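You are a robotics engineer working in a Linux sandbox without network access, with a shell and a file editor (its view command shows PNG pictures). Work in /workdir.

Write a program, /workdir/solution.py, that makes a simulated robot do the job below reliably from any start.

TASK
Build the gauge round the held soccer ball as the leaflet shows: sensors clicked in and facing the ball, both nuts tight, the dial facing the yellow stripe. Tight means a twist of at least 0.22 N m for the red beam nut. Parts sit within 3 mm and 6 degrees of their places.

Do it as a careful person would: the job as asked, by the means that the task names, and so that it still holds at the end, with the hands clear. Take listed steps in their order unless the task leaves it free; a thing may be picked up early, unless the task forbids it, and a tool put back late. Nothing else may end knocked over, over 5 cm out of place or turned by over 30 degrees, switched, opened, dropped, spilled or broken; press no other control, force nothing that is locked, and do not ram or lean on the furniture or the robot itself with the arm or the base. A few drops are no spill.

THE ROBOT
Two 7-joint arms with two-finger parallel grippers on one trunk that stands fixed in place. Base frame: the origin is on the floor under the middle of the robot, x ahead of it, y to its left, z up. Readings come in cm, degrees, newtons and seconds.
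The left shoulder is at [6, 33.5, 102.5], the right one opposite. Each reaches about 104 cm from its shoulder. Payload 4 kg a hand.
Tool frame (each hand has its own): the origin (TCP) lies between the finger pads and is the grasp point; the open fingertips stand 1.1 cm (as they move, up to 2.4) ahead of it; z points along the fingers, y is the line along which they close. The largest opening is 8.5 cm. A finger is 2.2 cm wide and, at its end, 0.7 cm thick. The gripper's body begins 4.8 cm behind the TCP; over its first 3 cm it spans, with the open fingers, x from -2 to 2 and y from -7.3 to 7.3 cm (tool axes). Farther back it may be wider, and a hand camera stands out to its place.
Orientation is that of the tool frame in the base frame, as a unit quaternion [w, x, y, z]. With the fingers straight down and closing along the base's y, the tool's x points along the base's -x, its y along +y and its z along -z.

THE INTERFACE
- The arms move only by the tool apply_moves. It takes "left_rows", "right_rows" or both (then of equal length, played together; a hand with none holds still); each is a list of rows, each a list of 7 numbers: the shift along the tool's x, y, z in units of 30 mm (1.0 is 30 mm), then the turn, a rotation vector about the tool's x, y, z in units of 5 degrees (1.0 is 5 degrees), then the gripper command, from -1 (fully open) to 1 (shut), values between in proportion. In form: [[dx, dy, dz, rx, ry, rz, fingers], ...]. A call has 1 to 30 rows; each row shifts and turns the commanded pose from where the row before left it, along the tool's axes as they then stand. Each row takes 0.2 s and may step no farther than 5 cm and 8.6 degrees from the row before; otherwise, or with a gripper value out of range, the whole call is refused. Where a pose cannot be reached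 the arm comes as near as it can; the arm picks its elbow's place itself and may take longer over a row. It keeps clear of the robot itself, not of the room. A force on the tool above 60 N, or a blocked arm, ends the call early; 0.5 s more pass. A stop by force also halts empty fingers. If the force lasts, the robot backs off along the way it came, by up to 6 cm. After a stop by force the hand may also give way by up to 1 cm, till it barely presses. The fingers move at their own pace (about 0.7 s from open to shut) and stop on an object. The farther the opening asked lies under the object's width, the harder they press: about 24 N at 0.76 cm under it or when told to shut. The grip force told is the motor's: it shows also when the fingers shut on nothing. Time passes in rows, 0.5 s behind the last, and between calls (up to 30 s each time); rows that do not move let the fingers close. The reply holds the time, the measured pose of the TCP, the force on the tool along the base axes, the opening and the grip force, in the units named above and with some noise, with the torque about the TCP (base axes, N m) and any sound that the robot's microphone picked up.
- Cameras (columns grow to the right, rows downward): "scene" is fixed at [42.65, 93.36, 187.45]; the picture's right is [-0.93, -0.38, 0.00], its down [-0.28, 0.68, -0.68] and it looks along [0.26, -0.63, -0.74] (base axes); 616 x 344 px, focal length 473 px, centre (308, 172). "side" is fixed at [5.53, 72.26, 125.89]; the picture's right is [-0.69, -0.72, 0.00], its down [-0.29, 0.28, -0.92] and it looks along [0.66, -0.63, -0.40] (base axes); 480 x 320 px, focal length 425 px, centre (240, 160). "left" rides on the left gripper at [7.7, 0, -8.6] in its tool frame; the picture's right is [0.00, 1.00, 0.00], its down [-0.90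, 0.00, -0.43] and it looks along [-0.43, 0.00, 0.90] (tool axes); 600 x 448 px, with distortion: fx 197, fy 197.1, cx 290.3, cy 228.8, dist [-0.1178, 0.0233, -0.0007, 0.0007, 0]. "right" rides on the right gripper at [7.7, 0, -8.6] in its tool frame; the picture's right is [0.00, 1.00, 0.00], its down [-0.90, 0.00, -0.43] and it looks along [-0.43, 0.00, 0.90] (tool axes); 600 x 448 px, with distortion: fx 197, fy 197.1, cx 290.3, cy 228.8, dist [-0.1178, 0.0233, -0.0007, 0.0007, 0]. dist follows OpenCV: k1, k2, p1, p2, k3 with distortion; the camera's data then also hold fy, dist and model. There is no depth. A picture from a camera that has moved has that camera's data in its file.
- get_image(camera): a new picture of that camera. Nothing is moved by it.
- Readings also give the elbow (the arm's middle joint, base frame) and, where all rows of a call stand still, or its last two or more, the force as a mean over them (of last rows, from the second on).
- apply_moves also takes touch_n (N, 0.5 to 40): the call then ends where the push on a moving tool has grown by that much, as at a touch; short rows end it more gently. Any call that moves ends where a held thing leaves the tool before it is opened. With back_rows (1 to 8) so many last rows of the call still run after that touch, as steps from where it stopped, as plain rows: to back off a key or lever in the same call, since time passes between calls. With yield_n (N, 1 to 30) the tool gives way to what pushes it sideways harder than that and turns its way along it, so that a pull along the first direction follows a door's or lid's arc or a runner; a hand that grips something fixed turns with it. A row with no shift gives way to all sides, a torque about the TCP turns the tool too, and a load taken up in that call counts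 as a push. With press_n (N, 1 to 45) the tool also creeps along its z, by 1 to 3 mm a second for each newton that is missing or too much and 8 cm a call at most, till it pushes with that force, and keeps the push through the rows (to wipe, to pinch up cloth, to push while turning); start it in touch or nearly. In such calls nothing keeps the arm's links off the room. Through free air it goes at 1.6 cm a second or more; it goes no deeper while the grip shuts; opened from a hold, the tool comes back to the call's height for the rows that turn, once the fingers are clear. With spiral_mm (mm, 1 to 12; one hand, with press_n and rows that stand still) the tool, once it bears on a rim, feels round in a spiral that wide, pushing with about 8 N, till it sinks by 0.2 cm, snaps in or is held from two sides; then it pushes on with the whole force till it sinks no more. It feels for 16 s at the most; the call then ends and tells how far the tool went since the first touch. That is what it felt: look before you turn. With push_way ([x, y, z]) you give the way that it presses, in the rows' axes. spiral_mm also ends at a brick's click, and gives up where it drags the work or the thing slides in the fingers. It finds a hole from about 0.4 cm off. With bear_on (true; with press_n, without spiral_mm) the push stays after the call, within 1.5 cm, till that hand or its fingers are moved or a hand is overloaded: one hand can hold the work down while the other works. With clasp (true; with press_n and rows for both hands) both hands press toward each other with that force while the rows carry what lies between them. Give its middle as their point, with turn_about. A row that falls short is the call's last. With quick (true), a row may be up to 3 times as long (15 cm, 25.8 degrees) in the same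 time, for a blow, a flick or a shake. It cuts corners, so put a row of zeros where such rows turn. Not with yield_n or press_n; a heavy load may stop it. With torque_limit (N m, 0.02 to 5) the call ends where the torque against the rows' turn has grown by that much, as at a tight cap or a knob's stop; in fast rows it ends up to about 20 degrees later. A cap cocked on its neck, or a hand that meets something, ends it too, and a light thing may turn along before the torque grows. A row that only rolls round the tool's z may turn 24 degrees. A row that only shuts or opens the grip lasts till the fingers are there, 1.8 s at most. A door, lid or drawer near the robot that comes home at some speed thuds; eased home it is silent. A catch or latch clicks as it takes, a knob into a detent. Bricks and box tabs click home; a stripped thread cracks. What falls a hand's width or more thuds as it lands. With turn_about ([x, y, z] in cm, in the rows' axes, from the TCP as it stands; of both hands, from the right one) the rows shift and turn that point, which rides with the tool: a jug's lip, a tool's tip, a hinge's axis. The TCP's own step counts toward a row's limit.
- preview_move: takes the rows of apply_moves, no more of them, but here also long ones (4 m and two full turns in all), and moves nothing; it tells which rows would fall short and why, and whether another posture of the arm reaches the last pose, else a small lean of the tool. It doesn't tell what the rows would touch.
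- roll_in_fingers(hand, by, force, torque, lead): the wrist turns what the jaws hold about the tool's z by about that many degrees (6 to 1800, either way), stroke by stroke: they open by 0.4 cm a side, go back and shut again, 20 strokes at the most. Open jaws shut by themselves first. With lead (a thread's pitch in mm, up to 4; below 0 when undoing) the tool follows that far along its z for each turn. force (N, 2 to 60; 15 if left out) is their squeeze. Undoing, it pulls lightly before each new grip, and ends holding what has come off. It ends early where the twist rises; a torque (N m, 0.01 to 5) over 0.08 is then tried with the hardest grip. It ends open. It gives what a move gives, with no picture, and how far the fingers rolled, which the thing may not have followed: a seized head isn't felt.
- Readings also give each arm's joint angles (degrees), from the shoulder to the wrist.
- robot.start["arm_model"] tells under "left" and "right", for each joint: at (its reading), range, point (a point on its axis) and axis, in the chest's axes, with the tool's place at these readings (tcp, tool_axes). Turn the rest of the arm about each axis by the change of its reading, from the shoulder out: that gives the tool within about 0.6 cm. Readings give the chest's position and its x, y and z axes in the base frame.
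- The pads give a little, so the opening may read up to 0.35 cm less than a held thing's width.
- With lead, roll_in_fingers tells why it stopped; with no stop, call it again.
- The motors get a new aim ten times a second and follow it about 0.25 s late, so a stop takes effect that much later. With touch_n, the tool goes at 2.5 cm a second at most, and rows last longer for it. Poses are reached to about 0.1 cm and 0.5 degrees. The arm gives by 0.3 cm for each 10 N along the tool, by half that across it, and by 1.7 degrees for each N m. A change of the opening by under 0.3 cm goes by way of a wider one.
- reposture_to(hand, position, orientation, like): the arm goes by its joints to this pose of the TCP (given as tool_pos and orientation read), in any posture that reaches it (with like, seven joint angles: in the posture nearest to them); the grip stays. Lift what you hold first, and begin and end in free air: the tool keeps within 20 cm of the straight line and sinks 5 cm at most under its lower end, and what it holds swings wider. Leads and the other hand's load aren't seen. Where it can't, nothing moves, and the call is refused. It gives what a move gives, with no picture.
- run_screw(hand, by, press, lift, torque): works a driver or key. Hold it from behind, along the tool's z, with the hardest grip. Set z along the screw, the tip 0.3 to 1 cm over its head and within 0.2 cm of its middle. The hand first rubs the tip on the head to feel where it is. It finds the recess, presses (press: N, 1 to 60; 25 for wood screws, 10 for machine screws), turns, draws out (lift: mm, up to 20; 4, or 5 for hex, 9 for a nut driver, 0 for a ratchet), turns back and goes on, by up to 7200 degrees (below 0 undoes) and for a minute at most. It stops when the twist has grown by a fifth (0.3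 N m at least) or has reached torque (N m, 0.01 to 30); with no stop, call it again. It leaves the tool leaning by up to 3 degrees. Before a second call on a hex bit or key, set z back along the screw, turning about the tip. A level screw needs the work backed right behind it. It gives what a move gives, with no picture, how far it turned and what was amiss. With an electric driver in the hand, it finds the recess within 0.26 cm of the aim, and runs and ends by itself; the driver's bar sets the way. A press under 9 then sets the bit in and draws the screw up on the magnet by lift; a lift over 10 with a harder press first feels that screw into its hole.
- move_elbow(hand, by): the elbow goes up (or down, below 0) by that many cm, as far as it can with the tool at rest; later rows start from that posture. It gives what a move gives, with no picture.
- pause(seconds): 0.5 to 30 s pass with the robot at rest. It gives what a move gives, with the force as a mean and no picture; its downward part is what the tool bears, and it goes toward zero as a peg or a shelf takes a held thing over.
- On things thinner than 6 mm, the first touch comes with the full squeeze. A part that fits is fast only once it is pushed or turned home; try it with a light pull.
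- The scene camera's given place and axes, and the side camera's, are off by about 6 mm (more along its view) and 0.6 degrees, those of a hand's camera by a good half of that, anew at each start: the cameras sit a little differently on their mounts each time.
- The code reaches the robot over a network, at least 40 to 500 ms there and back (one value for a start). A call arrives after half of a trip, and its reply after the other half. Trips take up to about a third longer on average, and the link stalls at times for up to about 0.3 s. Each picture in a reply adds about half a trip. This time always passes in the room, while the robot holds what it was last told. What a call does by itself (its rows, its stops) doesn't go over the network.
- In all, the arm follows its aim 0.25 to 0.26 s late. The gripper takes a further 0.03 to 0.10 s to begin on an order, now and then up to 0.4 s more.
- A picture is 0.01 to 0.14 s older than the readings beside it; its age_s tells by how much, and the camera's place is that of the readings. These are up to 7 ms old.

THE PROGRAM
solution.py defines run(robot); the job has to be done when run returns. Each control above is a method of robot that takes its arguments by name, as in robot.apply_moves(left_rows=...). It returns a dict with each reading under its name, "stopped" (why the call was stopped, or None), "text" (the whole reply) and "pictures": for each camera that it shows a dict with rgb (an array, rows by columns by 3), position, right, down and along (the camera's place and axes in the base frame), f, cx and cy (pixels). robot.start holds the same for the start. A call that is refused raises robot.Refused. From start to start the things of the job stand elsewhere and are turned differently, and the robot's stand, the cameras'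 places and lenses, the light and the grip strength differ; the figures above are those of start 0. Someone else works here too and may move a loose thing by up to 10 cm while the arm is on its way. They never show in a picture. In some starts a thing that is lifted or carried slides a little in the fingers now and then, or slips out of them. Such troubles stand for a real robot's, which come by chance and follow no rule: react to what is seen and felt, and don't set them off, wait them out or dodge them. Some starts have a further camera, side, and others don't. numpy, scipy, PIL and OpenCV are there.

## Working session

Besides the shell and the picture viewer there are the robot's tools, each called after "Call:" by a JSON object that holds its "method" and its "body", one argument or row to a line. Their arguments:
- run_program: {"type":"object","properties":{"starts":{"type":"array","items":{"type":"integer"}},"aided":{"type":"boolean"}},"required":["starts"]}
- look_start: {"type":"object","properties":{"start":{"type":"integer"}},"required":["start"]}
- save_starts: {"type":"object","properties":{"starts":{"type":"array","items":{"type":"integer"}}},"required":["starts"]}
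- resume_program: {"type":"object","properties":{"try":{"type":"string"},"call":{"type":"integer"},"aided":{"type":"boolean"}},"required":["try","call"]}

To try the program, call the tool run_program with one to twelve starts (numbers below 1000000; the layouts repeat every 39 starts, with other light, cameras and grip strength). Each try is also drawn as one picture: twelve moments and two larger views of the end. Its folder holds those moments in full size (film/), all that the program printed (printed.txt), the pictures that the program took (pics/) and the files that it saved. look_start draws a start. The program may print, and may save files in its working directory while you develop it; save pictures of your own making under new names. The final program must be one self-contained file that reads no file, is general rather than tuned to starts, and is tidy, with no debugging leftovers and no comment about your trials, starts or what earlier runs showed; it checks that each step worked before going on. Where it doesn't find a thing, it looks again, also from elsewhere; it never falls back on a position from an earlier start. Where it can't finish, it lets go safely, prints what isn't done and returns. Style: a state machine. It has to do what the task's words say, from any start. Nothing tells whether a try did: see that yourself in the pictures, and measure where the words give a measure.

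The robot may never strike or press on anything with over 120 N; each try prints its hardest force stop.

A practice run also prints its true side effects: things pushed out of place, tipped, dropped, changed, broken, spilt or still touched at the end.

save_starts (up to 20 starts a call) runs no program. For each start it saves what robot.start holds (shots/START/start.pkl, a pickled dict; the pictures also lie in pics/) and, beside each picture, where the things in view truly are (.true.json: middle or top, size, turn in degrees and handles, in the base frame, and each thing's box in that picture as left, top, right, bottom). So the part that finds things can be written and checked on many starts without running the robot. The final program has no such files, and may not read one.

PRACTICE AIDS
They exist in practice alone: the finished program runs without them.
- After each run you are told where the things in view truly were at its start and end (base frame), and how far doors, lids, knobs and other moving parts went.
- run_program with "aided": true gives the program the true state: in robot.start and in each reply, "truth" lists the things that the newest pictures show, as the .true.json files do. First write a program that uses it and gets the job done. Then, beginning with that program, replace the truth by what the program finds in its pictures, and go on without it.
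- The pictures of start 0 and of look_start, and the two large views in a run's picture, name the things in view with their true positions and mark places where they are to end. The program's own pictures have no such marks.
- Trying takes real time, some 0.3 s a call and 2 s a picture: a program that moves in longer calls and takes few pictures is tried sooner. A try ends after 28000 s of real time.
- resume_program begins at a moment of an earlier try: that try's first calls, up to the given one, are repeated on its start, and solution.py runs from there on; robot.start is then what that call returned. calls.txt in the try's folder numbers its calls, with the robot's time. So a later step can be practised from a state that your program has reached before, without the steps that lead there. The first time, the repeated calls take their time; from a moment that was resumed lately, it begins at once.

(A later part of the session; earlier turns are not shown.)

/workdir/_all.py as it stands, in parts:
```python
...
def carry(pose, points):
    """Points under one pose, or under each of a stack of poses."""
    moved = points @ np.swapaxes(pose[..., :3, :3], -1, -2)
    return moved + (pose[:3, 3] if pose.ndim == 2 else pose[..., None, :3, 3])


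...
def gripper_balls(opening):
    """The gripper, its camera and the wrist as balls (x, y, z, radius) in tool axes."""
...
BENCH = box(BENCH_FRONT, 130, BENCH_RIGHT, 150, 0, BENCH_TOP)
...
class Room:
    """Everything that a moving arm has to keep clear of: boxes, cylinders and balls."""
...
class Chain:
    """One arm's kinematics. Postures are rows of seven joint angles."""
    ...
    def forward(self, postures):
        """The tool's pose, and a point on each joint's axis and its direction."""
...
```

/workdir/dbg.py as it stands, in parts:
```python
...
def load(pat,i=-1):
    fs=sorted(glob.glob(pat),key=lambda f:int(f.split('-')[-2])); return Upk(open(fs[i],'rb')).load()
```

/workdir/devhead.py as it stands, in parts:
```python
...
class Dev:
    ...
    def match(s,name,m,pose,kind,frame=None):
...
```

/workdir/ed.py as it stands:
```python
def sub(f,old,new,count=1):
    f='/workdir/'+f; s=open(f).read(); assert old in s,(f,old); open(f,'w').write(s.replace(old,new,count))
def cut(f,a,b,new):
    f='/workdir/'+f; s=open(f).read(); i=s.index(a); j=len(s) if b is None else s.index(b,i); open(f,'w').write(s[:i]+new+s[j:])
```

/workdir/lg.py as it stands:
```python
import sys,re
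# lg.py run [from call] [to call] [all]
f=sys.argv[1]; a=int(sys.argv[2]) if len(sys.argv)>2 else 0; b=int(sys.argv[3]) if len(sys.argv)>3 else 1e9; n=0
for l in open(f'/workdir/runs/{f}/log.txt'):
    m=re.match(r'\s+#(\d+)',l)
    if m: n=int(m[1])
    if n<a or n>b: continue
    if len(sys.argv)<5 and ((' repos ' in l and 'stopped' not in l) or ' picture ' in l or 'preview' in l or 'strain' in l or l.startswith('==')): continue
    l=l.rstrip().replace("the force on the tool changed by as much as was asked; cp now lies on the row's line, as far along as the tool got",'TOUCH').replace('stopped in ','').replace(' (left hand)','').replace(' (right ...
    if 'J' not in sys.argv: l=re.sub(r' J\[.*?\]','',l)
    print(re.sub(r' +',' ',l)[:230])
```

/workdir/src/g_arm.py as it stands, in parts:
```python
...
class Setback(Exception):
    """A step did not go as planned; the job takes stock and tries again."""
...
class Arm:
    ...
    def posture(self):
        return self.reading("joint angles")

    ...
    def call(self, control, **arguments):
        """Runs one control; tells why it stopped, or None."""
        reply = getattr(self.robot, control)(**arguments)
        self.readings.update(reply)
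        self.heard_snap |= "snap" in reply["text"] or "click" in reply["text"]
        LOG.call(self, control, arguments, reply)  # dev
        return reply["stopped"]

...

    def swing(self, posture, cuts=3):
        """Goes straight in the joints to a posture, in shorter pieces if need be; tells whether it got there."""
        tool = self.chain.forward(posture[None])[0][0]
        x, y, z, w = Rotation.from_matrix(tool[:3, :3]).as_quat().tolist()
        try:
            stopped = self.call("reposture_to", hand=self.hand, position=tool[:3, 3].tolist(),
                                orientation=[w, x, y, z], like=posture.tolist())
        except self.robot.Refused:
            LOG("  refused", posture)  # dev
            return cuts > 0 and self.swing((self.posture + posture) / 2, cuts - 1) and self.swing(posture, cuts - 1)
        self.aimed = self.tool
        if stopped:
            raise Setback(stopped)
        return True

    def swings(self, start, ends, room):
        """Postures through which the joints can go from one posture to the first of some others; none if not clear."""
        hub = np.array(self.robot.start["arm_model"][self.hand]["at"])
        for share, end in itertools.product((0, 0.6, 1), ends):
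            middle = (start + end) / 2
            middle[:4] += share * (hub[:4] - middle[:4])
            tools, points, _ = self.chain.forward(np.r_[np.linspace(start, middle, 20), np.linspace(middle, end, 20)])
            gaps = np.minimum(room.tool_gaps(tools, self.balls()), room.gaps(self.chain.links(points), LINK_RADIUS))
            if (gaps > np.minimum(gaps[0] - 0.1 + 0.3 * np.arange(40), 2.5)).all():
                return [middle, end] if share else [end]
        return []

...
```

View /workdir/o1.png

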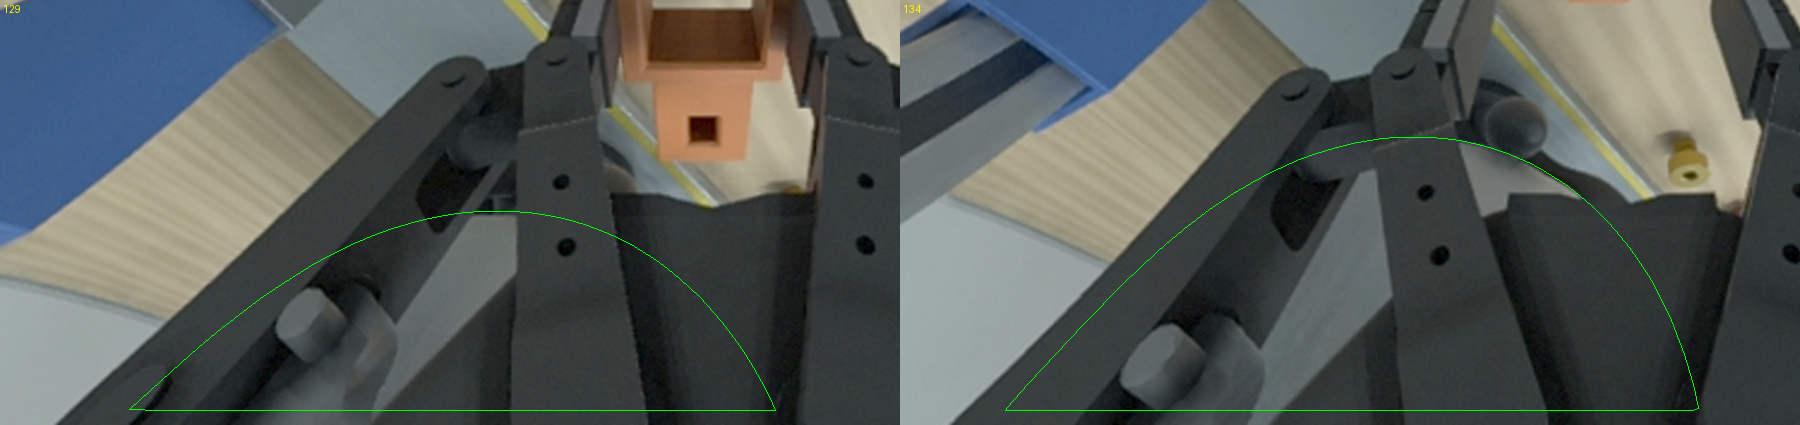

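```bash
cd /workdir; export OPENBLAS_NUM_THREADS=1; cat dbg.py; ls runs/020_start8/st_* | head -60 | tail -25; cat > e1.py <<'E'
from dev import *
st=pickle.load(open('shots/8/start.pkl','rb'))
ch=Chain(st,'right')
a=np.array([48,49,68,81,-46,80,-99.]); b=np.array([-26,18,6,103,115,-77,-62.])
P=np.linspace(a,b,13); T,pts,_=ch.forward(P)
room=Room([BENCH],[[71.8,-9.8,90.1,11]]); ball=np.array([71.8,-9.8,90.1])
B=gripper_balls(6.2)
for t,p in zip(T,pts):
    g=(np.linalg.norm(carry(t,B[:,:3])-ball,axis=1)-B[:,3]-11).min()
    d=T[-1,:3,3]-T[0,:3,3]; e=t[:3,3]-T[0,:3,3]; off=np.linalg.norm(e-d*np.clip(e@d/(d@d),0,1))
    print(t[:3,3].round(1),t[:3,2].round(2),'wrist',p[5].round(),'gap',g.round(1),'off',off.round(1))
E
python3 e1.py; grep -h repos runs/020_start*/log.txt | wc -l;  python3 lg.py 020_start10 76 92 all J | cut -c1-200;  python3 lg.py 020_start12 82 98 all J | cut -c1-200
```

```text
import sys,glob; sys.path.insert(0,'/workdir')
import solution as S
from solution import *
class R:
    class Refused(Exception): pass
DEV.robot=R()
def load(pat,i=-1):
    fs=sorted(glob.glob(pat),key=lambda f:int(f.split('-')[-2])); return Upk(open(fs[i],'rb')).load()
runs/020_start8/st_169-387.2-89-plan.pkl
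runs/020_start8/st_169-387.2-90-approach.pkl
runs/020_start8/st_178-403.8-91-pick.pkl
runs/020_start8/st_181-410.5-93-bring.pkl
runs/020_start8/st_182-415.0-94-put.pkl
runs/020_start8/st_188-430.6-95-sink.pkl
runs/020_start8/st_188-430.6-96-release.pkl
runs/020_start8/st_190-433.1-97-inspect.pkl
runs/020_start8/st_191-433.1-100-next_step.pkl
runs/020_start8/st_191-433.1-101-plan.pkl
runs/020_start8/st_191-433.1-102-approach.pkl
runs/020_start8/st_191-433.1-98-next_step.pkl
runs/020_start8/st_198-450.4-103-pick.pkl
runs/020_start8/st_201-456.8-105-bring.pkl
runs/020_start8/st_203-467.4-106-put.pkl
runs/020_start8/st_208-473.4-107-sink.pkl
runs/020_start8/st_208-473.4-108-release.pkl
runs/020_start8/st_210-476.8-109-snap.pkl
runs/020_start8/st_217-487.8-110-inspect.pkl
runs/020_start8/st_218-487.8-111-next_step.pkl
runs/020_start8/st_218-487.8-113-next_step.pkl
runs/020_start8/st_218-487.8-114-plan.pkl
runs/020_start8/st_218-487.8-115-approach.pkl
runs/020_start8/st_225-506.4-116-pick.pkl
runs/020_start8/st_228-512.8-118-bring.pkl
[ 57.3 -19.7  92.7] [ 0.    0.01 -1.  ] wrist [ 57. -20. 124.] gap 4.2 off 0.0
[ 60.4 -30.9  92.8] [ 0.09 -0.2  -0.98] wrist [ 58. -25. 123.] gap 8.6 off 10.4
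[ 63.1 -41.   94.5] [ 0.18 -0.38 -0.91] wrist [ 57. -29. 123.] gap 14.7 off 19.1
[ 66.1 -49.1  97.3] [ 0.3  -0.51 -0.81] wrist [ 57. -33. 122.] gap 20.9 off 25.9
[ 69.3 -54.9 100.7] [ 0.43 -0.58 -0.69] wrist [ 56. -37. 122.] gap 25.9 off 30.7
[ 72.6 -57.9 104.3] [ 0.58 -0.57 -0.58] wrist [ 55. -40. 122.] gap 29.5 off 34.1
[ 75.6 -58.2 107.4] [ 0.73 -0.48 -0.48] wrist [ 53. -43. 122.] gap 31.6 off 35.5
[ 77.6 -55.9 110. ] [ 0.85 -0.32 -0.41] wrist [ 51. -46. 123.] gap 32.3 off 34.8
[ 77.8 -51.5 111.7] [ 0.92 -0.11 -0.37] wrist [ 49. -48. 123.] gap 30.5 off 31.8
[ 75.6 -45.7 112.5] [ 0.92  0.14 -0.37] wrist [ 47. -50. 124.] gap 26.9 off 26.6
[ 70.9 -39.7 112.4] [ 0.84  0.38 -0.39] wrist [ 45. -51. 125.] gap 22.3 off 19.3
[ 63.6 -34.2 111.7] [ 0.67  0.59 -0.44] wrist [ 43. -53. 125.] gap 19.5 off 10.3
[ 54.1 -30.2 110.9] [ 0.44  0.75 -0.5 ] wrist [ 40. -53. 126.] gap 20.7 off 0.0
79
 #76 t151.1 l apply1 p[69.94 7.9 97.2 ] F[-0.4 0.1 -2.4] T[0.02 0.02 0.0] w3.02/33.7 J[52 62 21 111 -43 -80 -8]
 #77 t151.9 l apply1 p[69.85 7.82 97.25] F[0.3 0.2 -2.3] T[-0.01 0.07 0.0] w3.02/33.9 J[52 62 21 111 -43 -80 -8]
 #78 t158.8 l apply30 {touch_n: 5} p[70.01 7.77 88.88] F[0.0 -1.0 -0.2] T[-0.05 0.04 -0.04] w3.02/33.8 J[51 74 19 105 -46 -85 -12] row 30: TOUCH
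height -0.28
== left post/sink n 78 cpu 55 mem 257
== left post/release n 78 cpu 55 mem 257
 #79 t159.9 l apply1 p[70.01 7.77 88.88] F[-0.04 -0.14 0.02] T[-0.02 0.0 0.02] w4.84/0.1 J[51 74 19 105 -46 -85 -12]
 #80 t161.5 l apply4 p[62.17 7.85 87.51] F[-0.9 -0.5 0.4] T[0.0 0.02 0.01] w4.84/0.1 J[56 76 15 114 -53 -94 -17]
== left post/inspect n 80 cpu 55 mem 257
 #81 picture left
 match inspect [-0.16 -0.01 -0.16][-0.1 -0.4 0.9] sup 0.87 n 129 sc 0.39 ERR [-0.23 0.13 -0.17] tilt 0/0
== left post/next_step n 81 cpu 56 mem 257
== left post/next_step n 81 cpu 56 mem 257
== right spacer/plan n 81 cpu 56 mem 257
plan True 0 right 4.06 0.20 p[ 80.7 -43.8 80.3] yaw-4 pitch50 camup 5.80 -> p[ 69.7 -27.2 86.5] yaw-0 pitch50 camup 5.80
== right spacer/approach n 81 cpu 59 mem 257
 strain inf 1.30
 preview every row is in reach
 #83 t167.4 l apply3 p[62.11 7.84 95.41] F[0.5 0.6 -0.8] T[0.03 -0.01 0.01] w4.84/0.1 J[57 64 17 121 -50 -90 -13]
 #84 t178.5 l repos p[ 45.99 44.97 111.01] F[-0.2 0.9 0.3] T[0.01 0.0 -0.01] w4.84/0.1 J[-127 2 -103 101 -10 57 28]
 preview every row is in reach
 #86 t180.3 l apply4 p[ 41.84 37.9 108.04] F[-2.6 0.6 0.0] T[0.01 0.02 0.0] w4.84/0.0 J[-135 14 -132 113 10 51 0]
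 #87 t181.5 r apply1 p[ 42.16 -41.93 108. ] F[-0.1 0.02 0.08] T[0.02 -0.02 -0.01] w5.85/0.1 J[-88 -12 -53 111 -28 58 45]
 strain 0.29 0.80
 preview every row is in reach
 #89 t185.4 r apply11 p[ 74.5 -43.35 85.25] F[-0.4 0.6 -1.0] T[-0.02 -0.03 -0.03] w5.85/0.2 J[-9 45 4 104 21 -20 -17]
 posture off [ -5. 45. 9. 105. 28. -22. -26.] [ -9. 45. 4. 104. 21. -20. -17.]
 #90 picture right
 match approach [-0.01 -0.04 0. ][-0. -0. 0.1] sup 1.00 n 145 sc 0.83 ERR [-0.15 0.1 0.01] tilt 0/0
== right spacer/pick n 90 cpu 61 mem 257
 #91 t190.2 r apply6 {touch_n: 6} p[ 80.66 -43.9 80.09] F[-0.3 -0.1 0.1] T[0.02 -0.03 -0.01] w5.8/0.0 J[-9 55 2 91 20 -17 -17]
 #92 picture right
 match alone [0.02 0.04 0. ][ 0. 0. -0.1] sup 0.87 n 115 sc 0.64 ERR [-0.14 0.14 0.01] tilt 0/0
 match between [ 0.01 0.03 -0. ][-0. -0. 0.2] sup 0.95 n 263 sc 0.77 ERR [-0.14 0.13 0.01] tilt 0/0
 #82 t170.2 l apply1 p[70.18 7.58 97.03] F[0.2 -0.4 -1.9] T[-0.01 0.0 0.01] w2.99/41.6 J[53 64 24 110 -44 -80 -10]
 #83 t171.0 l apply1 p[70.17 7.56 96.83] F[-0.4 0.4 -2.2] T[-0.01 0.04 0.0] w2.99/41.9 J[53 64 24 110 -44 -80 -10]
 #84 t171.8 l apply1 p[70.17 7.57 96.88] F[-0.2 -0.9 -2.7] T[0.02 0.03 -0.01] w2.99/42.0 J[53 64 23 109 -45 -80 -9]
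 #85 t177.8 l apply30 {touch_n: 5} p[70.1 7.61 88.98] F[-0.1 0.6 0.4] T[0.09 0.01 -0.05] w2.99/41.5 J[52 75 21 104 -48 -84 -12] row 27: TOUCH
height 0.07
== left post/sink n 85 cpu 65 mem 256
== left post/release n 85 cpu 65 mem 256
 #86 t178.8 l apply1 p[70.13 7.5 88.97] F[0.21 0.15 0.11] T[-0.02 0.0 0.03] w4.84/0.1 J[52 75 21 104 -48 -84 -12]
 #87 t180.5 l apply5 p[62.1 7.63 87.49] F[0.0 -0.3 0.3] T[-0.02 -0.02 -0.02] w4.84/0.1 J[58 77 17 114 -55 -92 -17]
== left post/inspect n 87 cpu 65 mem 256
 #88 picture left
 match inspect [-0.2 0.02 -0.08][0.1 0. 0.2] sup 0.91 n 136 sc 0.35 ERR [-0.14 -0.1 -0.07] tilt 0/0
== left post/next_step n 88 cpu 65 mem 256
== left post/next_step n 88 cpu 65 mem 256
== right spacer/plan n 88 cpu 65 mem 256
plan True 0 right 2.98 0.30 p[ 74.5 -43.3 79.2] yaw-6 pitch60 camup 5.80 -> p[ 71.2 -27.4 85.4] yaw-0 pitch60 camup 5.80
== right spacer/approach n 88 cpu 68 mem 256
 strain inf 1.30
 preview every row is in reach
 #90 t185.3 l apply3 p[62.15 7.59 95.62] F[0.3 -0.1 -0.4] T[0.01 0.0 0.01] w4.84/0.1 J[59 65 19 120 -52 -88 -13]
 #91 t195.2 l repos p[ 45.99 44.98 111.01] F[-0.2 -0.6 0.6] T[-0.03 -0.01 0.02] w4.84/0.0 J[-127 3 -103 101 -9 57 28]
 preview every row is in reach
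 #93 t196.8 l apply4 p[ 41.91 37.98 108.14] F[-0.1 0.7 0.5] T[0.0 0.01 -0.01] w4.84/0.1 J[-135 13 -132 113 10 52 0]
 #94 t198.1 r apply1 p[ 41.99 -41.79 108.04] F[-0.09 -0.27 0.02] T[-0.01 0.02 -0.02] w5.83/0.1 J[-55 -8 -28 112 -18 54 34]
 strain 0.30 0.90
 preview every row is in reach
 #96 t201.8 r apply10 p[ 70.53 -42.86 86.13] F[-0.9 0.7 0.4] T[0.0 -0.02 0.0] w5.83/0.0 J[-12 46 -2 119 5 -44 0]
 posture off [ -7. 46. 5. 119. 9. -45. -7.] [-12. 46. -2. 119. 5. -44. -0.]
 #97 picture right
 match approach [-0.05 0.02 0. ][-0. -0. 0.5] sup 1.00 n 145 sc 0.73 ERR [ 0. -0.05 -0. ] tilt 0/0
== right spacer/pick n 97 cpu 70 mem 256
 #98 t206.4 r apply5 {touch_n: 6} p[ 74.31 -43.36 79.14] F[0.5 -0.1 0.0] T[0.02 -0.02 0.0] w5.83/0.0 J[-12 57 -2 110 6 -47 0]
```

```bash
cd /workdir; export OPENBLAS_NUM_THREADS=1; cat > t_rep.py <<'E'
from dev import *
import re
st=pickle.load(open('shots/8/start.pkl','rb'))
CH={'r':Chain(st,'right'),'l':Chain(st,'left')}
out=[]
for f in sorted(sum((glob.glob(f'runs/{r}_start*/log.txt') for r in sys.argv[1:]),[])):
    last={}; tl=0; prev=None; pend=False
    for l in open(f):
        m=re.match(r'\s+#(\d+) t([\d.]+) ([lr]) (\w+).* J\[(.*?)\]',l)
        if not m: continue
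        J=np.array(m[5].replace(',',' ').split(),float); t=float(m[2]); h=m[3]
        if m[4].startswith('repos') and h in last:
            a=last[h]; P=np.linspace(a,J,25); T,pts,_=CH[h].forward(P); p=T[:,:3,3]
            d=p[-1]-p[0]; e=p-p[0]; off=np.linalg.norm(e-d*np.clip(e@d/(d@d+1e-9),0,1)[:,None],axis=1).max()
            sink=min(p[0,2],p[-1,2])-p[:,2].min()
            out.append((np.abs(J-a).max(),t-tl,off,sink,np.linalg.norm(np.diff(p,axis=0),axis=1).sum(),f[5:-8],m[1],h))
        last[h]=J; tl=t
for o in sorted(out,key=lambda o:o[2]): print('dJ %3.0f t %4.1f off %4.1f sink %4.1f len %3.0f rate %4.1f %s %s %s'%(*o[:5],o[0]/(o[1]-0.6),*o[5:]))
E
python3 t_rep.py 020
```

```text
dJ  36 t  4.2 off  0.4 sink  0.0 len  21 rate 10.0 020_start14 486 r
dJ  48 t  3.2 off  0.4 sink  0.0 len  20 rate 18.5 020_start11 166 r
dJ  31 t  2.9 off  1.0 sink  0.0 len  14 rate 13.5 020_start10 39 l
dJ  40 t  3.7 off  1.4 sink  0.0 len  11 rate 12.9 020_start12 39 l
dJ  29 t  2.3 off  1.4 sink  0.0 len  13 rate 17.1 020_start15 223 r
dJ  36 t  3.5 off  1.7 sink  0.0 len  14 rate 12.4 020_start15 39 l
dJ 111 t  7.1 off  1.7 sink  0.2 len  20 rate 17.1 020_start11 300 r
dJ  24 t  1.9 off  1.7 sink  1.5 len  15 rate 18.5 020_start9 243 r
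dJ  41 t  3.7 off  1.8 sink  0.0 len  10 rate 13.2 020_start11 39 l
dJ  94 t  5.4 off  1.8 sink  0.2 len  18 rate 19.6 020_start8 82 r
dJ  44 t  3.6 off  1.9 sink  0.0 len  11 rate 14.7 020_start14 39 l
dJ  83 t  5.1 off  2.2 sink  0.0 len  16 rate 18.4 020_start9 201 r
dJ 182 t 10.1 off  2.2 sink  0.0 len  23 rate 19.2 020_start10 117 r
dJ  68 t  4.7 off  2.4 sink  2.0 len   9 rate 16.6 020_start15 98 r
dJ 153 t  9.1 off  2.5 sink  0.0 len  12 rate 18.0 020_start15 248 r
dJ  69 t  4.9 off  2.5 sink  0.0 len  25 rate 16.0 020_start15 97 r
dJ 106 t  5.8 off  2.6 sink  0.0 len  28 rate 20.4 020_start9 136 r
dJ 134 t  7.9 off  2.7 sink  0.0 len  16 rate 18.4 020_start8 195 r
dJ 141 t  7.4 off  2.9 sink  1.9 len  18 rate 20.7 020_start9 371 r
dJ  93 t  6.0 off  3.1 sink  0.7 len  19 rate 17.2 020_start14 81 r
dJ 144 t  7.9 off  3.1 sink  1.8 len  18 rate 19.7 020_start14 277 r
dJ 140 t  7.6 off  3.3 sink  2.0 len  22 rate 20.0 020_start15 321 r
dJ 132 t  8.3 off  3.5 sink  0.0 len  29 rate 17.1 020_start15 228 l
dJ 206 t 11.2 off  3.7 sink  0.0 len  33 rate 19.4 020_start10 139 r
dJ  99 t  6.5 off  3.7 sink  1.0 len  23 rate 16.8 020_start11 83 r
dJ 227 t 12.3 off  4.2 sink  3.5 len  21 rate 19.4 020_start13 166 r
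dJ 102 t  6.5 off  4.5 sink  1.4 len  24 rate 17.3 020_start9 350 l
dJ  93 t  6.9 off  4.6 sink  0.0 len  60 rate 14.8 020_start12 494 r
dJ 169 t  9.8 off  4.7 sink  0.0 len  55 rate 18.4 020_start10 190 l
dJ 127 t  7.9 off  5.1 sink  0.0 len  24 rate 17.4 020_start12 281 r
dJ 127 t  6.7 off  5.5 sink  0.3 len  45 rate 20.8 020_start15 224 r
dJ 125 t  7.5 off  5.7 sink  1.5 len  42 rate 18.1 020_start11 60 l
dJ 174 t 10.6 off  6.2 sink  0.0 len  45 rate 17.4 020_start11 425 l
dJ 150 t  8.6 off  6.4 sink  2.0 len  52 rate 18.8 020_start15 60 l
dJ 152 t  8.5 off  6.4 sink  2.1 len  53 rate 19.2 020_start12 73 l
dJ  96 t  6.7 off  6.4 sink  0.6 len  30 rate 15.7 020_start8 251 l
dJ 127 t  6.9 off  6.5 sink  0.0 len  47 rate 20.2 020_start14 200 r
dJ 118 t  7.0 off  6.6 sink  3.4 len  30 rate 18.4 020_start14 229 r
dJ 133 t  7.4 off  6.6 sink  1.5 len  43 rate 19.6 020_start9 59 l
dJ 151 t  8.4 off  6.7 sink  2.9 len  55 rate 19.4 020_start10 65 l
dJ 172 t 10.7 off  6.8 sink  0.0 len  45 rate 17.0 020_start14 357 l
dJ 137 t  7.8 off  6.8 sink  1.9 len  53 rate 19.0 020_start14 59 l
dJ 175 t 10.8 off  7.7 sink  0.0 len  48 rate 17.2 020_start12 391 l
dJ  82 t  4.9 off  7.8 sink  0.0 len  30 rate 19.1 020_start12 116 r
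dJ 142 t  8.9 off  8.7 sink  2.3 len  55 rate 17.1 020_start13 59 l
dJ  55 t  3.7 off  9.1 sink  0.0 len  45 rate 17.7 020_start14 512 l
dJ 136 t  7.7 off  9.4 sink  3.1 len  57 rate 19.2 020_start8 59 l
dJ 103 t  6.0 off  9.8 sink  0.0 len  39 rate 19.1 020_start9 323 r
dJ 102 t  5.8 off  9.9 sink  0.1 len  33 rate 19.6 020_start9 324 r
dJ 112 t  5.7 off 12.0 sink  0.0 len  52 rate 22.0 020_start9 197 l
dJ 230 t 12.6 off 12.8 sink  5.8 len  43 rate 19.2 020_start15 110 r
dJ  90 t  5.0 off 13.2 sink  0.0 len  61 rate 20.5 020_start14 176 r
dJ  94 t  5.0 off 13.9 sink  0.0 len  72 rate 21.4 020_start8 172 r
dJ  80 t  4.9 off 15.2 sink  0.6 len  55 rate 18.6 020_start14 201 r
dJ 125 t  7.2 off 15.9 sink  0.0 len  57 rate 18.9 020_start13 77 l
dJ 189 t  9.3 off 16.1 sink  8.9 len  68 rate 21.7 020_start14 77 l
dJ 125 t  7.1 off 16.6 sink  0.0 len  59 rate 19.2 020_start8 77 l
dJ 184 t 11.1 off 19.3 sink  9.7 len  73 rate 17.5 020_start10 84 l
dJ 186 t  9.9 off 19.7 sink 10.7 len  75 rate 20.0 020_start12 91 l
dJ 213 t 12.0 off 20.3 sink  0.3 len  66 rate 18.7 020_start15 275 r
dJ 164 t  9.2 off 20.9 sink  4.5 len  54 rate 19.1 020_start13 102 r
dJ 148 t  8.1 off 20.9 sink  0.0 len  66 rate 19.7 020_start9 132 l
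dJ 206 t 11.6 off 20.9 sink  0.6 len  69 rate 18.7 020_start12 235 r
dJ 191 t  9.9 off 21.0 sink 11.6 len  79 rate 20.5 020_start11 79 l
dJ 197 t 11.3 off 21.6 sink 12.8 len  78 rate 18.4 020_start15 80 l
dJ 200 t 10.9 off 22.3 sink  0.0 len  69 rate 19.4 020_start8 222 r
dJ 116 t  7.3 off 22.9 sink  1.1 len  71 rate 17.3 020_start14 122 r
dJ 220 t 12.2 off 25.7 sink  0.9 len  84 rate 19.0 020_start11 254 r
dJ 134 t 11.6 off 26.8 sink  0.4 len  64 rate 12.2 020_start15 166 r
dJ 170 t  9.4 off 27.2 sink  1.1 len  83 rate 19.3 020_start9 220 r
dJ 245 t 13.5 off 28.7 sink  7.8 len  87 rate 19.0 020_start9 160 r
dJ 161 t  9.6 off 35.5 sink  0.1 len  91 rate 17.9 020_start8 138 r
dJ 155 t  9.7 off 38.6 sink  0.6 len 102 rate 17.0 020_start11 226 r
dJ 193 t 12.4 off 41.3 sink  0.7 len 126 rate 16.4 020_start9 295 r
dJ 189 t 12.1 off 42.9 sink  0.7 len 129 rate 16.4 020_start12 207 r
dJ 256 t 13.7 off 44.2 sink  0.4 len 133 rate 19.5 020_start14 140 r
dJ 285 t 16.8 off 49.2 sink  0.0 len 138 rate 17.6 020_start10 186 r
dJ 284 t 17.8 off 50.1 sink  0.0 len 154 rate 16.5 020_start10 169 r
dJ 166 t 11.7 off 50.6 sink  0.0 len 151 rate 15.0 020_start9 260 r
```

```bash
cd /workdir; export OPENBLAS_NUM_THREADS=1; cat > e1.py <<'E'
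from ed import *
cut('src/g_arm.py','    def swing(self, posture, cuts=3):','    def swings(self','''    def swing(self, posture, cuts=5):
        """Goes straight in the joints to a posture; tells whether it got there.

        Where the tool would stray far from the straight line, the robot takes a way of its own. So this goes in pieces.
        """
        tools = self.chain.forward(np.linspace(self.posture, posture, 9))[0]
        places = tools[:, :3, 3]
        if np.linalg.norm(places - np.linspace(places[0], places[-1], 9), axis=1).max() < 4.5:
            x, y, z, w = Rotation.from_matrix(tools[-1, :3, :3]).as_quat().tolist()
            try:
                stopped = self.call("reposture_to", hand=self.hand, position=places[-1].tolist(),
                                    orientation=[w, x, y, z], like=posture.tolist())
            except self.robot.Refused:
                LOG("  refused", posture)  # dev
                cuts = min(cuts, 2)
            else:
                self.aimed = self.tool
                LOG("  swung off", np.abs(self.posture - posture).max())  # dev
                if stopped:
                    raise Setback(stopped)
                return True
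        return cuts > 0 and self.swing((self.posture + posture) / 2, cuts - 1) and self.swing(posture, cuts - 1)

''')
E
python3 e1.py; grep -c refused runs/020_start*/log.txt; cat src/f_finding.py src/f_model.py
```

```text
runs/020_start10/log.txt:0
runs/020_start11/log.txt:0
runs/020_start12/log.txt:0
runs/020_start13/log.txt:0
runs/020_start14/log.txt:0
runs/020_start15/log.txt:1
runs/020_start8/log.txt:0
runs/020_start9/log.txt:1


# --------------------------------------------------------------------------- finding things

CELL = 0.5
CHART = np.stack(np.meshgrid(np.arange(BENCH_FRONT, BENCH_BACK + 10, CELL), np.arange(BENCH_RIGHT, BENCH_LEFT, CELL),
                             indexing="ij"), -1)


def on_bench(points, margin=0.0):
    x, y = points[..., 0], points[..., 1]
    return (x > BENCH_FRONT + margin) & (x < BENCH_BACK + 10) & (y > BENCH_RIGHT + margin) & (y < BENCH_LEFT - margin)


def wood_tint(views):
    """The bench's colour in one camera: the warmer half of what lies where the bench is."""
    samples = []
    for view in views:
        rows, columns = (index[::40] for index in np.nonzero(view.open_pixels()))
        samples.append(view.tints()[rows, columns][on_bench(view.on_level(np.c_[columns, rows], BENCH_TOP), 2)])
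    samples = np.concatenate(samples)
    warmth = samples[:, 1] + samples[:, 2]
    return np.median(samples[warmth > np.median(warmth)], 0)


def tint_at(views, colour, points):
    """The mean likeness to a colour of what the views show at some points."""
    values = [read_pixels(view.likeness(colour), view.project(points)[0][None])[0, view.in_plain_sight(points)]
              for view in views]
    return np.concatenate(values + [[0.0]]).mean()


def find_stripe(views):
    """The base's rough pose from its yellow stripe, or None."""
    top = BENCH_TOP + PLATE_THICKNESS
    points = np.concatenate([view.on_level(np.argwhere(view.likeness("yellow") * view.open_pixels() > 0.5)[:, ::-1], top)
                             for view in views if (view.likeness("yellow") > 0.5).any()] + [np.zeros((0, 3))])
    points = np.unique(np.round(points[on_bench(points), :2] * 4), axis=0) / 4
    if len(points) < 60:
        return None
    pairs = points[DICE.integers(len(points), size=(300, 2))]
    across = unit(pairs[:, 0] - pairs[:, 1])[:, ::-1] * [1, -1]
    near = np.abs(((points - pairs[:, :1]) * across[:, None]).sum(2)) < 0.7
    points = points[near[(near.sum(1) * across.any(1)).argmax()]]
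    way = np.linalg.svd(points - points.mean(0), full_matrices=False)[2][0]
    places = np.sort((points - points.mean(0)) @ way)
    start = places[(np.searchsorted(places, places + 40.5) - np.arange(len(places))).argmax()]
    end = places[places < start + 40.5][-1]
    if end - start < 37:
        return None
    middle = shift(*(points.mean(0) + way * (start + end) / 2), top) @ turn(z=math.degrees(math.atan2(way[1], way[0])))
    plate = np.array([[-3.5, y, 0] for y in (-21, -14, -12, 12, 14, 21)])
    return max((middle @ turn(z=side) @ shift(5.5) for side in (90, -90)),
               key=lambda pose: tint_at(views, "grey", carry(pose, plate)))


def calibrate(views, base):
    """The base's exact pose, or None. Each lens learns how it really sits on its gripper.

    The base's edges give a first fit; the cameras' own open fingers then sharpen it.
    """
    place, ball = Freedom(np.zeros(6), np.zeros(3)).mover(base), carry(base, BALL_HEIGHT * UP)
    lenses = list(dict.fromkeys(view.lens for view in views))
    spread = np.array([1, 1, 0.05, 0.02, 0.02, 2] + [0.4, 0.4, 0.4, 0.5, 0.5, 0.5] * len(lenses))
    plates, pads = [], []
    for i, lens in enumerate(lenses, 1):
        def mount(values, i=i, given=lens.given):
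            return given @ nudge(values[6 * i:6 * i + 6])
        plates.append([Sighting(view, BASE, place, ball=ball, mount=mount) for view in views if view.lens is lens])
        pads.append([PadSighting(view, mount) for view in views if view.lens is lens])
    values = np.zeros(len(spread))
    for _ in range(6):
        values = Fit(sum(plates, []), spread, values, (8, 7, 6, 5, 4, 3, 2, 2)).values
        values = Fit(sum(plates + pads, []), spread, values, (6, 5, 4, 3, 2, 2, 1.5)).values
        supports = [np.concatenate([sighting.hits(values) for sighting in group]).mean() for group in plates + pads]
        LOG("calib", values, np.array(supports), six(place(values)))  # dev
        if min(supports[:len(lenses)]) > 0.65 and min(supports[len(lenses):]) > 0.8:
            for lens, group in zip(lenses, pads):
                lens.mount = group[0].mount(values)
            Lens.gripper_mask.cache_clear()
            return place(values)
        values = values + DICE.normal(0, spread / 5)
    return None


def resemblance(view, shown, kind, poses, reach):
    """For each pose, summed over its edges in sight: how well they show, and their number.

    An edge counts for its contrast, a silhouette also for the part's colour ending there.
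    reach is in pixels to either side.
    """
    shape, some, eye = kind.shape, kind.coarse, view.camera[:3, 3]
    eyes = np.einsum("nij,ni->nj", poses[:, :3, :3], eye - poses[:, :3, 3])
    toward = unit(eyes[:, None] - shape.points[some])
    a, b = (toward * shape.normals_a[some]).sum(2), (toward * shape.normals_b[some]).sum(2)
    pose, edge = np.nonzero((a * b < 0) | ((np.minimum(a, b) > 0.2) & (shape.kinds[some] == Shape.OUTLINE)))
    silhouette, sample = (a * b < 0)[pose, edge], some[edge]
    out = np.cross(shape.tangents[sample], toward[pose, edge])
    out *= np.sign((out * (shape.normals_a + shape.normals_b)[sample]).sum(1) + 1e-9)[:, None]
    to_camera = (inverse(view.camera) @ poses)[pose]
    points = np.einsum("nij,nj->ni", to_camera[:, :3, :3], shape.points[sample]) + to_camera[:, :3, 3]
    pixels, inside = view.lens.project(points)
    step = reach * unit(view.lens.project(points + 0.05 * np.einsum("nij,nj->ni", to_camera[:, :3, :3], out))[0] - pixels)

    def read(image, side):
        columns, rows = np.clip(np.round(pixels + side * step), 0, view.lens.size - 1).astype(int).T
        return image[rows, columns]

    likeness = view.likeness(kind.colour)
    weight = inside * read(shown, 1) * read(shown, -1)
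    contrast = ramp(np.linalg.norm(read(view.smooth, 1) - read(view.smooth, -1), axis=1), 8, 40)
    colour = read(likeness, -1) - 0.7 * read(likeness, 1)
    merit = np.where(silhouette, 0.3 * contrast + 0.7 * colour, contrast * 0.8)
    sums, counts = np.bincount(pose, weight * merit, len(poses)), np.bincount(pose, weight, len(poses))
    pixels, inside = view.project(carry(poses, shape.telltales[:, :3]))
    columns, rows = np.moveaxis(np.clip(np.round(pixels), 0, view.lens.size - 1).astype(int), -1, 0)
    weight = 3 * inside * shown[rows, columns]
    return sums + (weight * (0.3 + (likeness[rows, columns] - 0.5) * shape.telltales[:, 3])).sum(1), counts + weight.sum(1)


def jostle(poses, pivot, frame, spread):
    """Each pose moved by chance along the frame's axes and turned about its pivot."""
    steps = DICE.normal(size=(len(poses), 6)) * spread
    turns = Rotation.from_rotvec(steps[:, 3:] @ frame[:3, :3].T, degrees=True).as_matrix()
    pivots, moved = carry(poses, pivot[None])[:, 0], poses.copy()
    moved[:, :3, :3] = turns @ poses[:, :3, :3]
    moved[:, :3, 3] = pivots + steps[:, :3] @ frame[:3, :3].T - moved[:, :3, :3] @ pivot
    return moved


class Freedom:
    """How far a part's pose may be off, along and about a frame's axes, round a pivot in the part."""

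    def __init__(self, spread, pivot, frame=np.eye(4)):
        self.spread, self.pivot, self.frame = np.array(spread, float), np.asarray(pivot, float), frame

    def mover(self, pose):
        at = self.frame.copy()
        at[:3, 3] = carry(pose, self.pivot)
        rest = inverse(at) @ pose
        return lambda values: at @ nudge(values[:6]) @ rest


def lying(kind, pose=None):
    """The freedom of a part that rests on something level. An upright round part keeps its turn."""
    keeps_turn = pose is not None and len(kind.alike) > 4 and abs(pose[2, 2]) > 0.95
    return Freedom([0.7, 0.7, 0.02, 0.1, 0.1, 0.01 if keeps_turn else min(20, 90 / kind.size)], kind.middle)


def propped(kind, pose, scale=1.0):
    """The freedom of a part that may also lean, or lie higher or lower."""
    lean_by = min(8, 40 / kind.size)
    return Freedom(np.array([0.4, 0.4, 0.4, lean_by, lean_by, lying(kind, pose).spread[5] / 2]) * scale, kind.middle)


def seated(kind):
    """The freedom of a part that its seat guides."""
    lean_by = min(2, 25 / kind.size)
    return Freedom([0.2, 0.2, 0.4, lean_by, lean_by, min(lying(kind, AS_BUILT).spread[5], 2)], kind.middle)


class Match:
    """A part's pose that fits some views, and how sure it is."""

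    def __init__(self, pose, fit, score):
        self.pose, self.score = pose, score
        self.support, self.count, self.samples = fit.support, fit.count, fit.samples
        self.merit = (self.support + score) / 2

    @property
    def sure(self):
        return self.count >= 25 and self.support > 0.4 and self.merit > 0.5

    @property
    def likely(self):
        """Enough for a part whose place is already known by touch."""
        return self.sure or (self.count >= 12 and self.support > 0.65)

    @property
    def refuted(self):
        return self.samples >= 40 and self.merit < 0.28


class Search:
    """Looks for one kind of part in some views; boxes and the ball are known things in them."""

    def __init__(self, views, kind, boxes, ball):
        self.views, self.kind, self.ball = views, kind, ball
        self.blockers = Solids(boxes) if boxes else None
        self.shown = [view.open_pixels() for view in views]

    def scores(self, poses, reach):
        totals, spots = np.zeros((2, len(poses))), carry(poses, self.kind.spots)
        for view, shown in zip(self.views, self.shown):
            pixels, inside = view.project(spots)
            columns, rows = np.moveaxis(np.clip(pixels, 0, view.lens.size - 1).astype(int), -1, 0)
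            seen = (inside * shown[rows, columns]).any(1)
            if seen.any():
                totals[:, seen] += resemblance(view, shown, self.kind, poses[seen], reach)
        return totals[0] / (totals[1] + 8)

    def chart(self, height):
        """The bench from above: how well the views agree on the part's colour at a height."""
        points = np.c_[CHART.reshape(-1, 2), np.full(CHART.size // 2, height)]
        sums, counts = np.zeros((2, len(points)))
        for view, shown in zip(self.views, self.shown):
            pixels, inside = view.project(points)
            columns, rows = np.round(pixels[inside]).astype(int).T
            sums[inside] += shown[rows, columns] * view.likeness(self.kind.colour)[rows, columns]
            counts[inside] += shown[rows, columns]
        return (sums / (counts + 0.1)).reshape(CHART.shape[:2]).astype(np.float32)

    def proposals(self, rest):
        """Poses of one rest whose footprint covers the colour on the chart, with none round it."""
        kind, poses, merits = self.kind, [], []
        chart, half = self.chart(carry(rest, kind.middle)[2]), int((kind.size / 2 + 3) / CELL)
        for spin in spins(2 if kind.long else 15):
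            inside = np.zeros((2 * half + 1,) * 2, np.float32)
            for (x, y, _), radius in zip(carry(spin @ rest, kind.balls[:, :3]) / CELL + half, kind.balls[:, 3] / CELL):
                cv2.circle(inside, (round(y), round(x)), round(radius - 0.3), 1, -1)
            ring = cv2.dilate(inside, np.ones((11, 11))) - cv2.dilate(inside, np.ones((7, 7)))
            cover = cv2.filter2D(chart, -1, inside / inside.sum() - 0.7 * ring / ring.sum(), borderType=cv2.BORDER_CONSTANT)
            rows, columns = np.nonzero((cover > 0.15) & (cover >= cv2.dilate(cover, np.ones((5, 5)))))
            poses += [shift(*place) @ spin @ rest for place in CHART[rows, columns]]
            merits += list(cover[rows, columns])
        return [poses[i] for i in np.argsort(merits)[::-1][:300]]

    def breed(self, poses, freedom, families=6):
        """Improves the best few unlike poses by trial, from coarse to fine."""
        scores, heads = self.scores(poses, 4), []
        middles = carry(poses, self.kind.middle[None])[:, 0]
        while len(heads) < families and scores.max(initial=0) > 0.15:
            best = scores.argmax()
            heads.append(poses[best])
            turned = np.abs(poses[:, :3, :3] - poses[best, :3, :3]).max((1, 2)) > 0.5
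            away = np.abs((middles - middles[best]) @ poses[best, :3, :3])
            scores[(away < np.maximum(self.kind.extent / 2, 1.5)).all(1) & (~turned | self.kind.long)] = 0
        heads = np.reshape(heads, (-1, 4, 4))
        for scale, reach in ((1, 4), (0.7, 3), (0.4, 3), (0.25, 2), (0.12, 1.5)):
            if len(heads):
                young = jostle(np.repeat(heads, 60, 0), freedom.pivot, freedom.frame, freedom.spread * scale)
                young[::60] = heads
                heads = young[self.scores(young, reach).reshape(-1, 60).argmax(1) + 60 * np.arange(len(heads))]
        return heads

    def fit(self, pose, freedom, reaches=(3, 2, 2)):
        place = freedom.mover(pose)
        fit = Fit([Sighting(view, self.kind.shape, place, self.blockers, self.ball) for view in self.views],
                  freedom.spread, reaches=reaches)
        pose = place(fit.values)
        return Match(pose, fit, self.scores(pose[None], 2)[0])

    def best_of(self, poses, freedom, most=4):
        order = np.argsort(-self.scores(poses, 2))[:most] if len(poses) else []
        return max((self.fit(poses[i], freedom) for i in order), key=lambda match: match.merit, default=None)

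    def near(self, pose, freedom):
        """The part where it is thought to be, or as far from there as its freedom lets it be."""
        match = self.fit(pose, freedom, (4, 3, 2, 2))
        if match.count >= 25 and match.support > 0.85:
            return match
        tries = jostle(np.tile(pose, (500, 1, 1)), freedom.pivot, freedom.frame, freedom.spread)
        other = self.best_of(self.breed(tries, Freedom(freedom.spread / 2, freedom.pivot, freedom.frame), 2), freedom)
        return other if other and other.merit > match.merit + 0.03 and other.support > match.support - 0.08 else match

    def leave_out(self, boxes):
        """Keeps the search off the pixels that show the ball, the leaflet or some known things."""
        self.shown = [view.open_pixels([*boxes, LEAFLET, NEXT_TABLE], self.ball) for view in self.views]

    def anywhere(self, rests):
        """The best match among the part's poses at rest, wherever on the bench it is."""
        freedom = lying(self.kind)
        poses = np.reshape([pose for rest in rests for pose in self.proposals(rest)], (-1, 4, 4))
        heads = self.breed(poses, freedom, 4 + 2 * len(rests))
        heads = heads[on_bench(carry(heads, self.kind.middle[None])[:, 0], 1.5)]
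        scores = self.scores(heads, 2)
        rivals = [heads[i] for i in np.argsort(-scores)[:3 + len(rests) // 3] if scores[i] > scores.max() - 0.2]
        matches = [self.fit(pose, freedom) for rival in rivals for pose in self.variants(rival)]
        return max(matches, key=lambda match: match.merit + 0.04 * match.pose[2, 2], default=None)

    def variants(self, pose):
        """Settles what a fit leaves open: which way a part faces, and where a long part's ends may be."""
        pose = self.fit(pose, lying(self.kind)).pose
        if self.kind is DIAL:
            return [pose if self.face_shows(pose) >= 0 else pose @ turn(z=180)]
        middle, way = shift(*carry(pose, self.kind.middle)), pose[:3, self.kind.extent.argmax()]
        poses = np.array([shift(*way * slide) @ middle @ spin @ inverse(middle) @ pose for spin in spins(180)
                          for slide in (np.arange(-8, 8, 0.2) if self.kind.long else [0])])
        pose = poses[self.scores(poses, 2).argmax()]
        return [shift(*way * slide) @ pose for slide in ((-0.6, 0, 0.6) if self.kind.long else [0])]

    def face_shows(self, dial):
        """Above 0 where the dial's white face and dark back are seen as its pose has them, below 0 if swapped."""
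        evidence = 0.0
        for view in self.views:
            slant = unit(carry(inverse(dial), view.camera[:3, 3]) - DIAL_MIDDLE * UP)[0]
            points = carry(dial, np.array([[np.sign(slant), y, DIAL_MIDDLE + z] for y, z in circle(1.4, sides=12)]))
            white = read_pixels(view.likeness("pale"), view.project(points)[0][None])[0] - 0.4
            evidence -= slant * ramp(abs(slant), 0.1, 0.3) * white[view.in_plain_sight(points, self.blockers, self.ball)].sum()
        return evidence


# --------------------------------------------------------------------------- what is where

BLOCK_TOP = BENCH_TOP + BLOCK_HEIGHT
SEARCH_ORDER = (BEAM, POST, SPACER, CARRIER, NUT, BUSH, DIAL, SENSOR)      # what is found masks later searches


def in_block(pose):
    return lean(pose) < 15 and abs(pose[2, 3] - BLOCK_TOP) < 1


class Part:
    """One of the gauge's parts; its pose is None while it is held or not known."""

    def __init__(self, kind):
        self.kind, self.pose, self.last_seen = kind, None, None
        self.level = True       # whether it rests flat on something level
        self.fast = False       # whether it has clicked in or been tightened
        self.built = False
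        self.hole = None        # where it stood in the block
        self.views = []         # those that show it where it now is

    @property
    def middle(self):
        return carry(self.pose, self.kind.middle)

    def freedom(self, pose):
        return lying(self.kind, pose) if self.level else propped(self.kind, pose, 0.5)

    def forget(self, place=None):
        self.last_seen = self.middle if place is None else place
        self.pose, self.views = None, []


class Bench:
    """What is known of the things on the bench."""

    def __init__(self, kinds):
        self.parts = [Part(kind) for kind in sorted(kinds, key=SEARCH_ORDER.index)]
        self.base = self.block = None

    @property
    def ball(self):
        return carry(self.base, BALL_HEIGHT * UP)

    def things(self, without=None):
        """The boxes of all that is known on the bench."""
        boxes = placed(self.base, BASE.boxes) + ([] if self.block is None else placed(self.block, BLOCK.boxes))
        for part in self.parts:
            if part.pose is not None and part is not without:
                boxes += placed(part.pose, part.kind.shape.boxes)
        return boxes

    def room(self, without=None, balls=()):
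        """What there is to keep clear of; the middle of the bench while the ball is not found."""
        if self.base is None:
            return Room(FURNITURE + [box(BENCH_FRONT + 8, BENCH_BACK, -30, 10, BENCH_TOP, BENCH_TOP + 28)], balls)
        return Room(FURNITURE + self.things(without), [[*self.ball, BALL_RADIUS], *balls])

    def search(self, views, part):
        return Search(views, part.kind, self.things(part), self.ball)

    def find(self, part, views):
        """Looks for a part in some views: first as it is delivered, then however it may have come to lie."""
        kind, search = part.kind, self.search(views, part)
        # The block and the plate stay in, since small parts may stand on them.
        search.leave_out([solid for solid in self.things(part) if solid[1].prod() < 50 or solid[2] or kind.long])
        rests = [raised(rest, BENCH_TOP) for rest in kind.rests]
        if kind in (SENSOR, DIAL):
            rests.insert(0, shift(*-kind.middle[:2], BLOCK_TOP))
        match, part.level = search.anywhere(rests[:1]) if part.last_seen is None else None, True
        if not (match and match.sure):
            match = search.anywhere(rests + [raised(rest, PLATE_THICKNESS) for rest in rests])
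            leaning = match and search.near(match.pose, propped(kind, match.pose, 2))
            DEV.found(part, match); DEV.found(part, leaning)  # dev
            if leaning and leaning.merit > match.merit + 0.08:
                match, part.level = leaning, False
        DEV.found(part, match)  # dev
        if match and match.sure:
            part.pose = match.pose
            self.place_block()

    def place_block(self):
        """The block stands under the dial, and runs from there to the sensors."""
        standing = {part.kind: part.pose for part in self.parts if part.pose is not None and in_block(part.pose)}
        if DIAL in standing:
            end = standing[DIAL] @ turn(z=-90)
            if SENSOR in standing:
                x, y, _ = end[:3, 3] - standing[SENSOR][:3, 3]
                end = moved_to(turn(z=math.degrees(math.atan2(y, x))), end[:3, 3])
            self.block = end @ shift(-DIAL_HOLE)

    def review(self, view):
        """Forgets the loose parts that a view shows to be gone from their places; tells whether there are any."""
        near = [part for part in self.parts if part.pose is not None and not part.built
                and np.linalg.norm(part.middle - view.camera[:3, 3]) < 35]
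        gone = [part for part in near if self.search([view], part).fit(part.pose, part.freedom(part.pose)).refuted]
        DEV.review(self, view, near)  # dev
        for part in gone:
            part.forget()
        return bool(gone)

    def free_places(self, part, rest):
        """Poses of one rest in which a part could be set down."""
        kind = part.kind
        yaws = spins(30)[:max(1, 12 // len(kind.alike)) if rest[2, 2] > 0.99 else 12]
        spots = itertools.product((68, 74) if kind.long else (58, 62, 68), range(-54, 40, 7))
        poses = np.array([shift(x, y, BENCH_TOP) @ yaw @ rest for x, y in spots for yaw in yaws])
        poses = poses[on_bench(carry(poses, kind.balls[:, :3]), 2).all(1)]
        return poses[Room([LEAFLET, *self.things(part)], [*self.ball, BALL_RADIUS]).tool_gaps(poses, kind.balls) > 1.5]
```

```bash
cd /workdir; grep -n "sensor" runs/020_start10/log.txt | grep -v '^[0-9]*:==' | head -30; grep -n "== right sensor" runs/020_start10/log.txt | head -50; cat runs/020_start10/printed.txt | head -30
```

```text
64:  found sensor [ 56.6 -48.2  79.3] lean 0 yaw -83 sup 0.92 n 474 sc 0.80 true [56.6, -48.3, 79.3] tilt 0
65:  found sensor [ 56.  -42.8  79.3] lean 0 yaw 97 sup 0.81 n 532 sc 0.77 true [56.0, -42.9, 79.3] tilt 0
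486:  found sensor [ 71.8 -22.9  89.9] lean 2 yaw 90 sup 0.87 n 13 sc 0.03 true [71.9, -23.0, 89.8] tilt 2
487:  found sensor [ 76.8 -26.7  74.8] lean 90 yaw 179 sup 0.67 n 41 sc 0.17 true [71.9, -23.0, 89.8] tilt 2
488:  found sensor [ 77.  -26.5  74.3] lean 80 yaw -179 sup 0.68 n 21 sc 0.15 true [71.9, -23.0, 89.8] tilt 2
489:  found sensor [ 76.8 -26.7  74.8] lean 90 yaw 179 sup 0.67 n 41 sc 0.17 true [71.9, -23.0, 89.8] tilt 2
494:  found sensor [ 71.7 -22.9  90. ] lean 3 yaw 92 sup 0.80 n 126 sc 0.46 true [71.9, -23.0, 89.8] tilt 2
525:  found sensor [ 71.8 -22.8  89.9] lean 3 yaw 90 sup 0.93 n 25 sc 0.08 true [71.9, -23.0, 89.8] tilt 2
386:== right sensor/plan n 216 cpu 84 mem 257
388:== right sensor/approach n 216 cpu 86 mem 257
399:== right sensor/pick n 222 cpu 87 mem 257
405:== right sensor/bring n 225 cpu 87 mem 257
407:== right sensor/put n 226 cpu 87 mem 257
451:== right sensor/sink n 258 cpu 88 mem 257
454:== right sensor/release n 259 cpu 88 mem 257
457:== right sensor/snap n 261 cpu 88 mem 257
474:== right sensor/recover n 272 cpu 88 mem 257
476:== right sensor/look_round n 273 cpu 88 mem 257
495:== right sensor/next_step n 283 cpu 97 mem 257
496:== right sensor/snap n 283 cpu 97 mem 257
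513:== right sensor/recover n 294 cpu 98 mem 257
515:== right sensor/look_round n 295 cpu 98 mem 257
526:== right sensor/next_step n 302 cpu 100 mem 257
527:== right sensor/plan n 302 cpu 100 mem 257
529:== right sensor/recover n 302 cpu 102 mem 257
530:== right sensor/look_round n 302 cpu 102 mem 257
531:== right sensor/next_step n 302 cpu 102 mem 257
532:== right sensor/plan n 302 cpu 102 mem 257
534:== right sensor/recover n 302 cpu 104 mem 257
535:== right sensor/look_round n 302 cpu 104 mem 257
536:== right sensor/next_step n 302 cpu 104 mem 257
537:== right sensor/plan n 302 cpu 104 mem 257
539:== right sensor/recover n 302 cpu 106 mem 257
540:== right sensor/look_round n 302 cpu 106 mem 257
541:== right sensor/next_step n 302 cpu 106 mem 257
542:== right sensor/plan n 302 cpu 106 mem 257
544:== right sensor/recover n 302 cpu 109 mem 257
545:== right sensor/look_round n 302 cpu 109 mem 257
546:== right sensor/next_step n 302 cpu 109 mem 257
547:== right sensor/plan n 302 cpu 109 mem 257
549:== right sensor/recover n 302 cpu 111 mem 257
550:== right sensor/look_round n 302 cpu 111 mem 257
551:== right sensor/next_step n 302 cpu 111 mem 257
552:== right sensor/plan n 302 cpu 111 mem 257
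554:== right sensor/recover n 302 cpu 114 mem 257
555:== right sensor/look_round n 302 cpu 114 mem 257
556:== right sensor/next_step n 302 cpu 114 mem 257
557:== right sensor/plan n 302 cpu 114 mem 257
559:== right sensor/give_up n 302 cpu 117 mem 257
560:== right sensor/finish n 302 cpu 117 mem 257
right sensor: it does not click
right sensor: it does not click
right sensor: there is no way to take it to its place
right sensor: there is no way to take it to its place
right sensor: there is no way to take it to its place
right sensor: there is no way to take it to its place
right sensor: there is no way to take it to its place
right sensor: there is no way to take it to its place
right sensor: there is no way to take it to its place
Not done: right sensor, left sensor, beam, right nut, left nut, bush, dial
```

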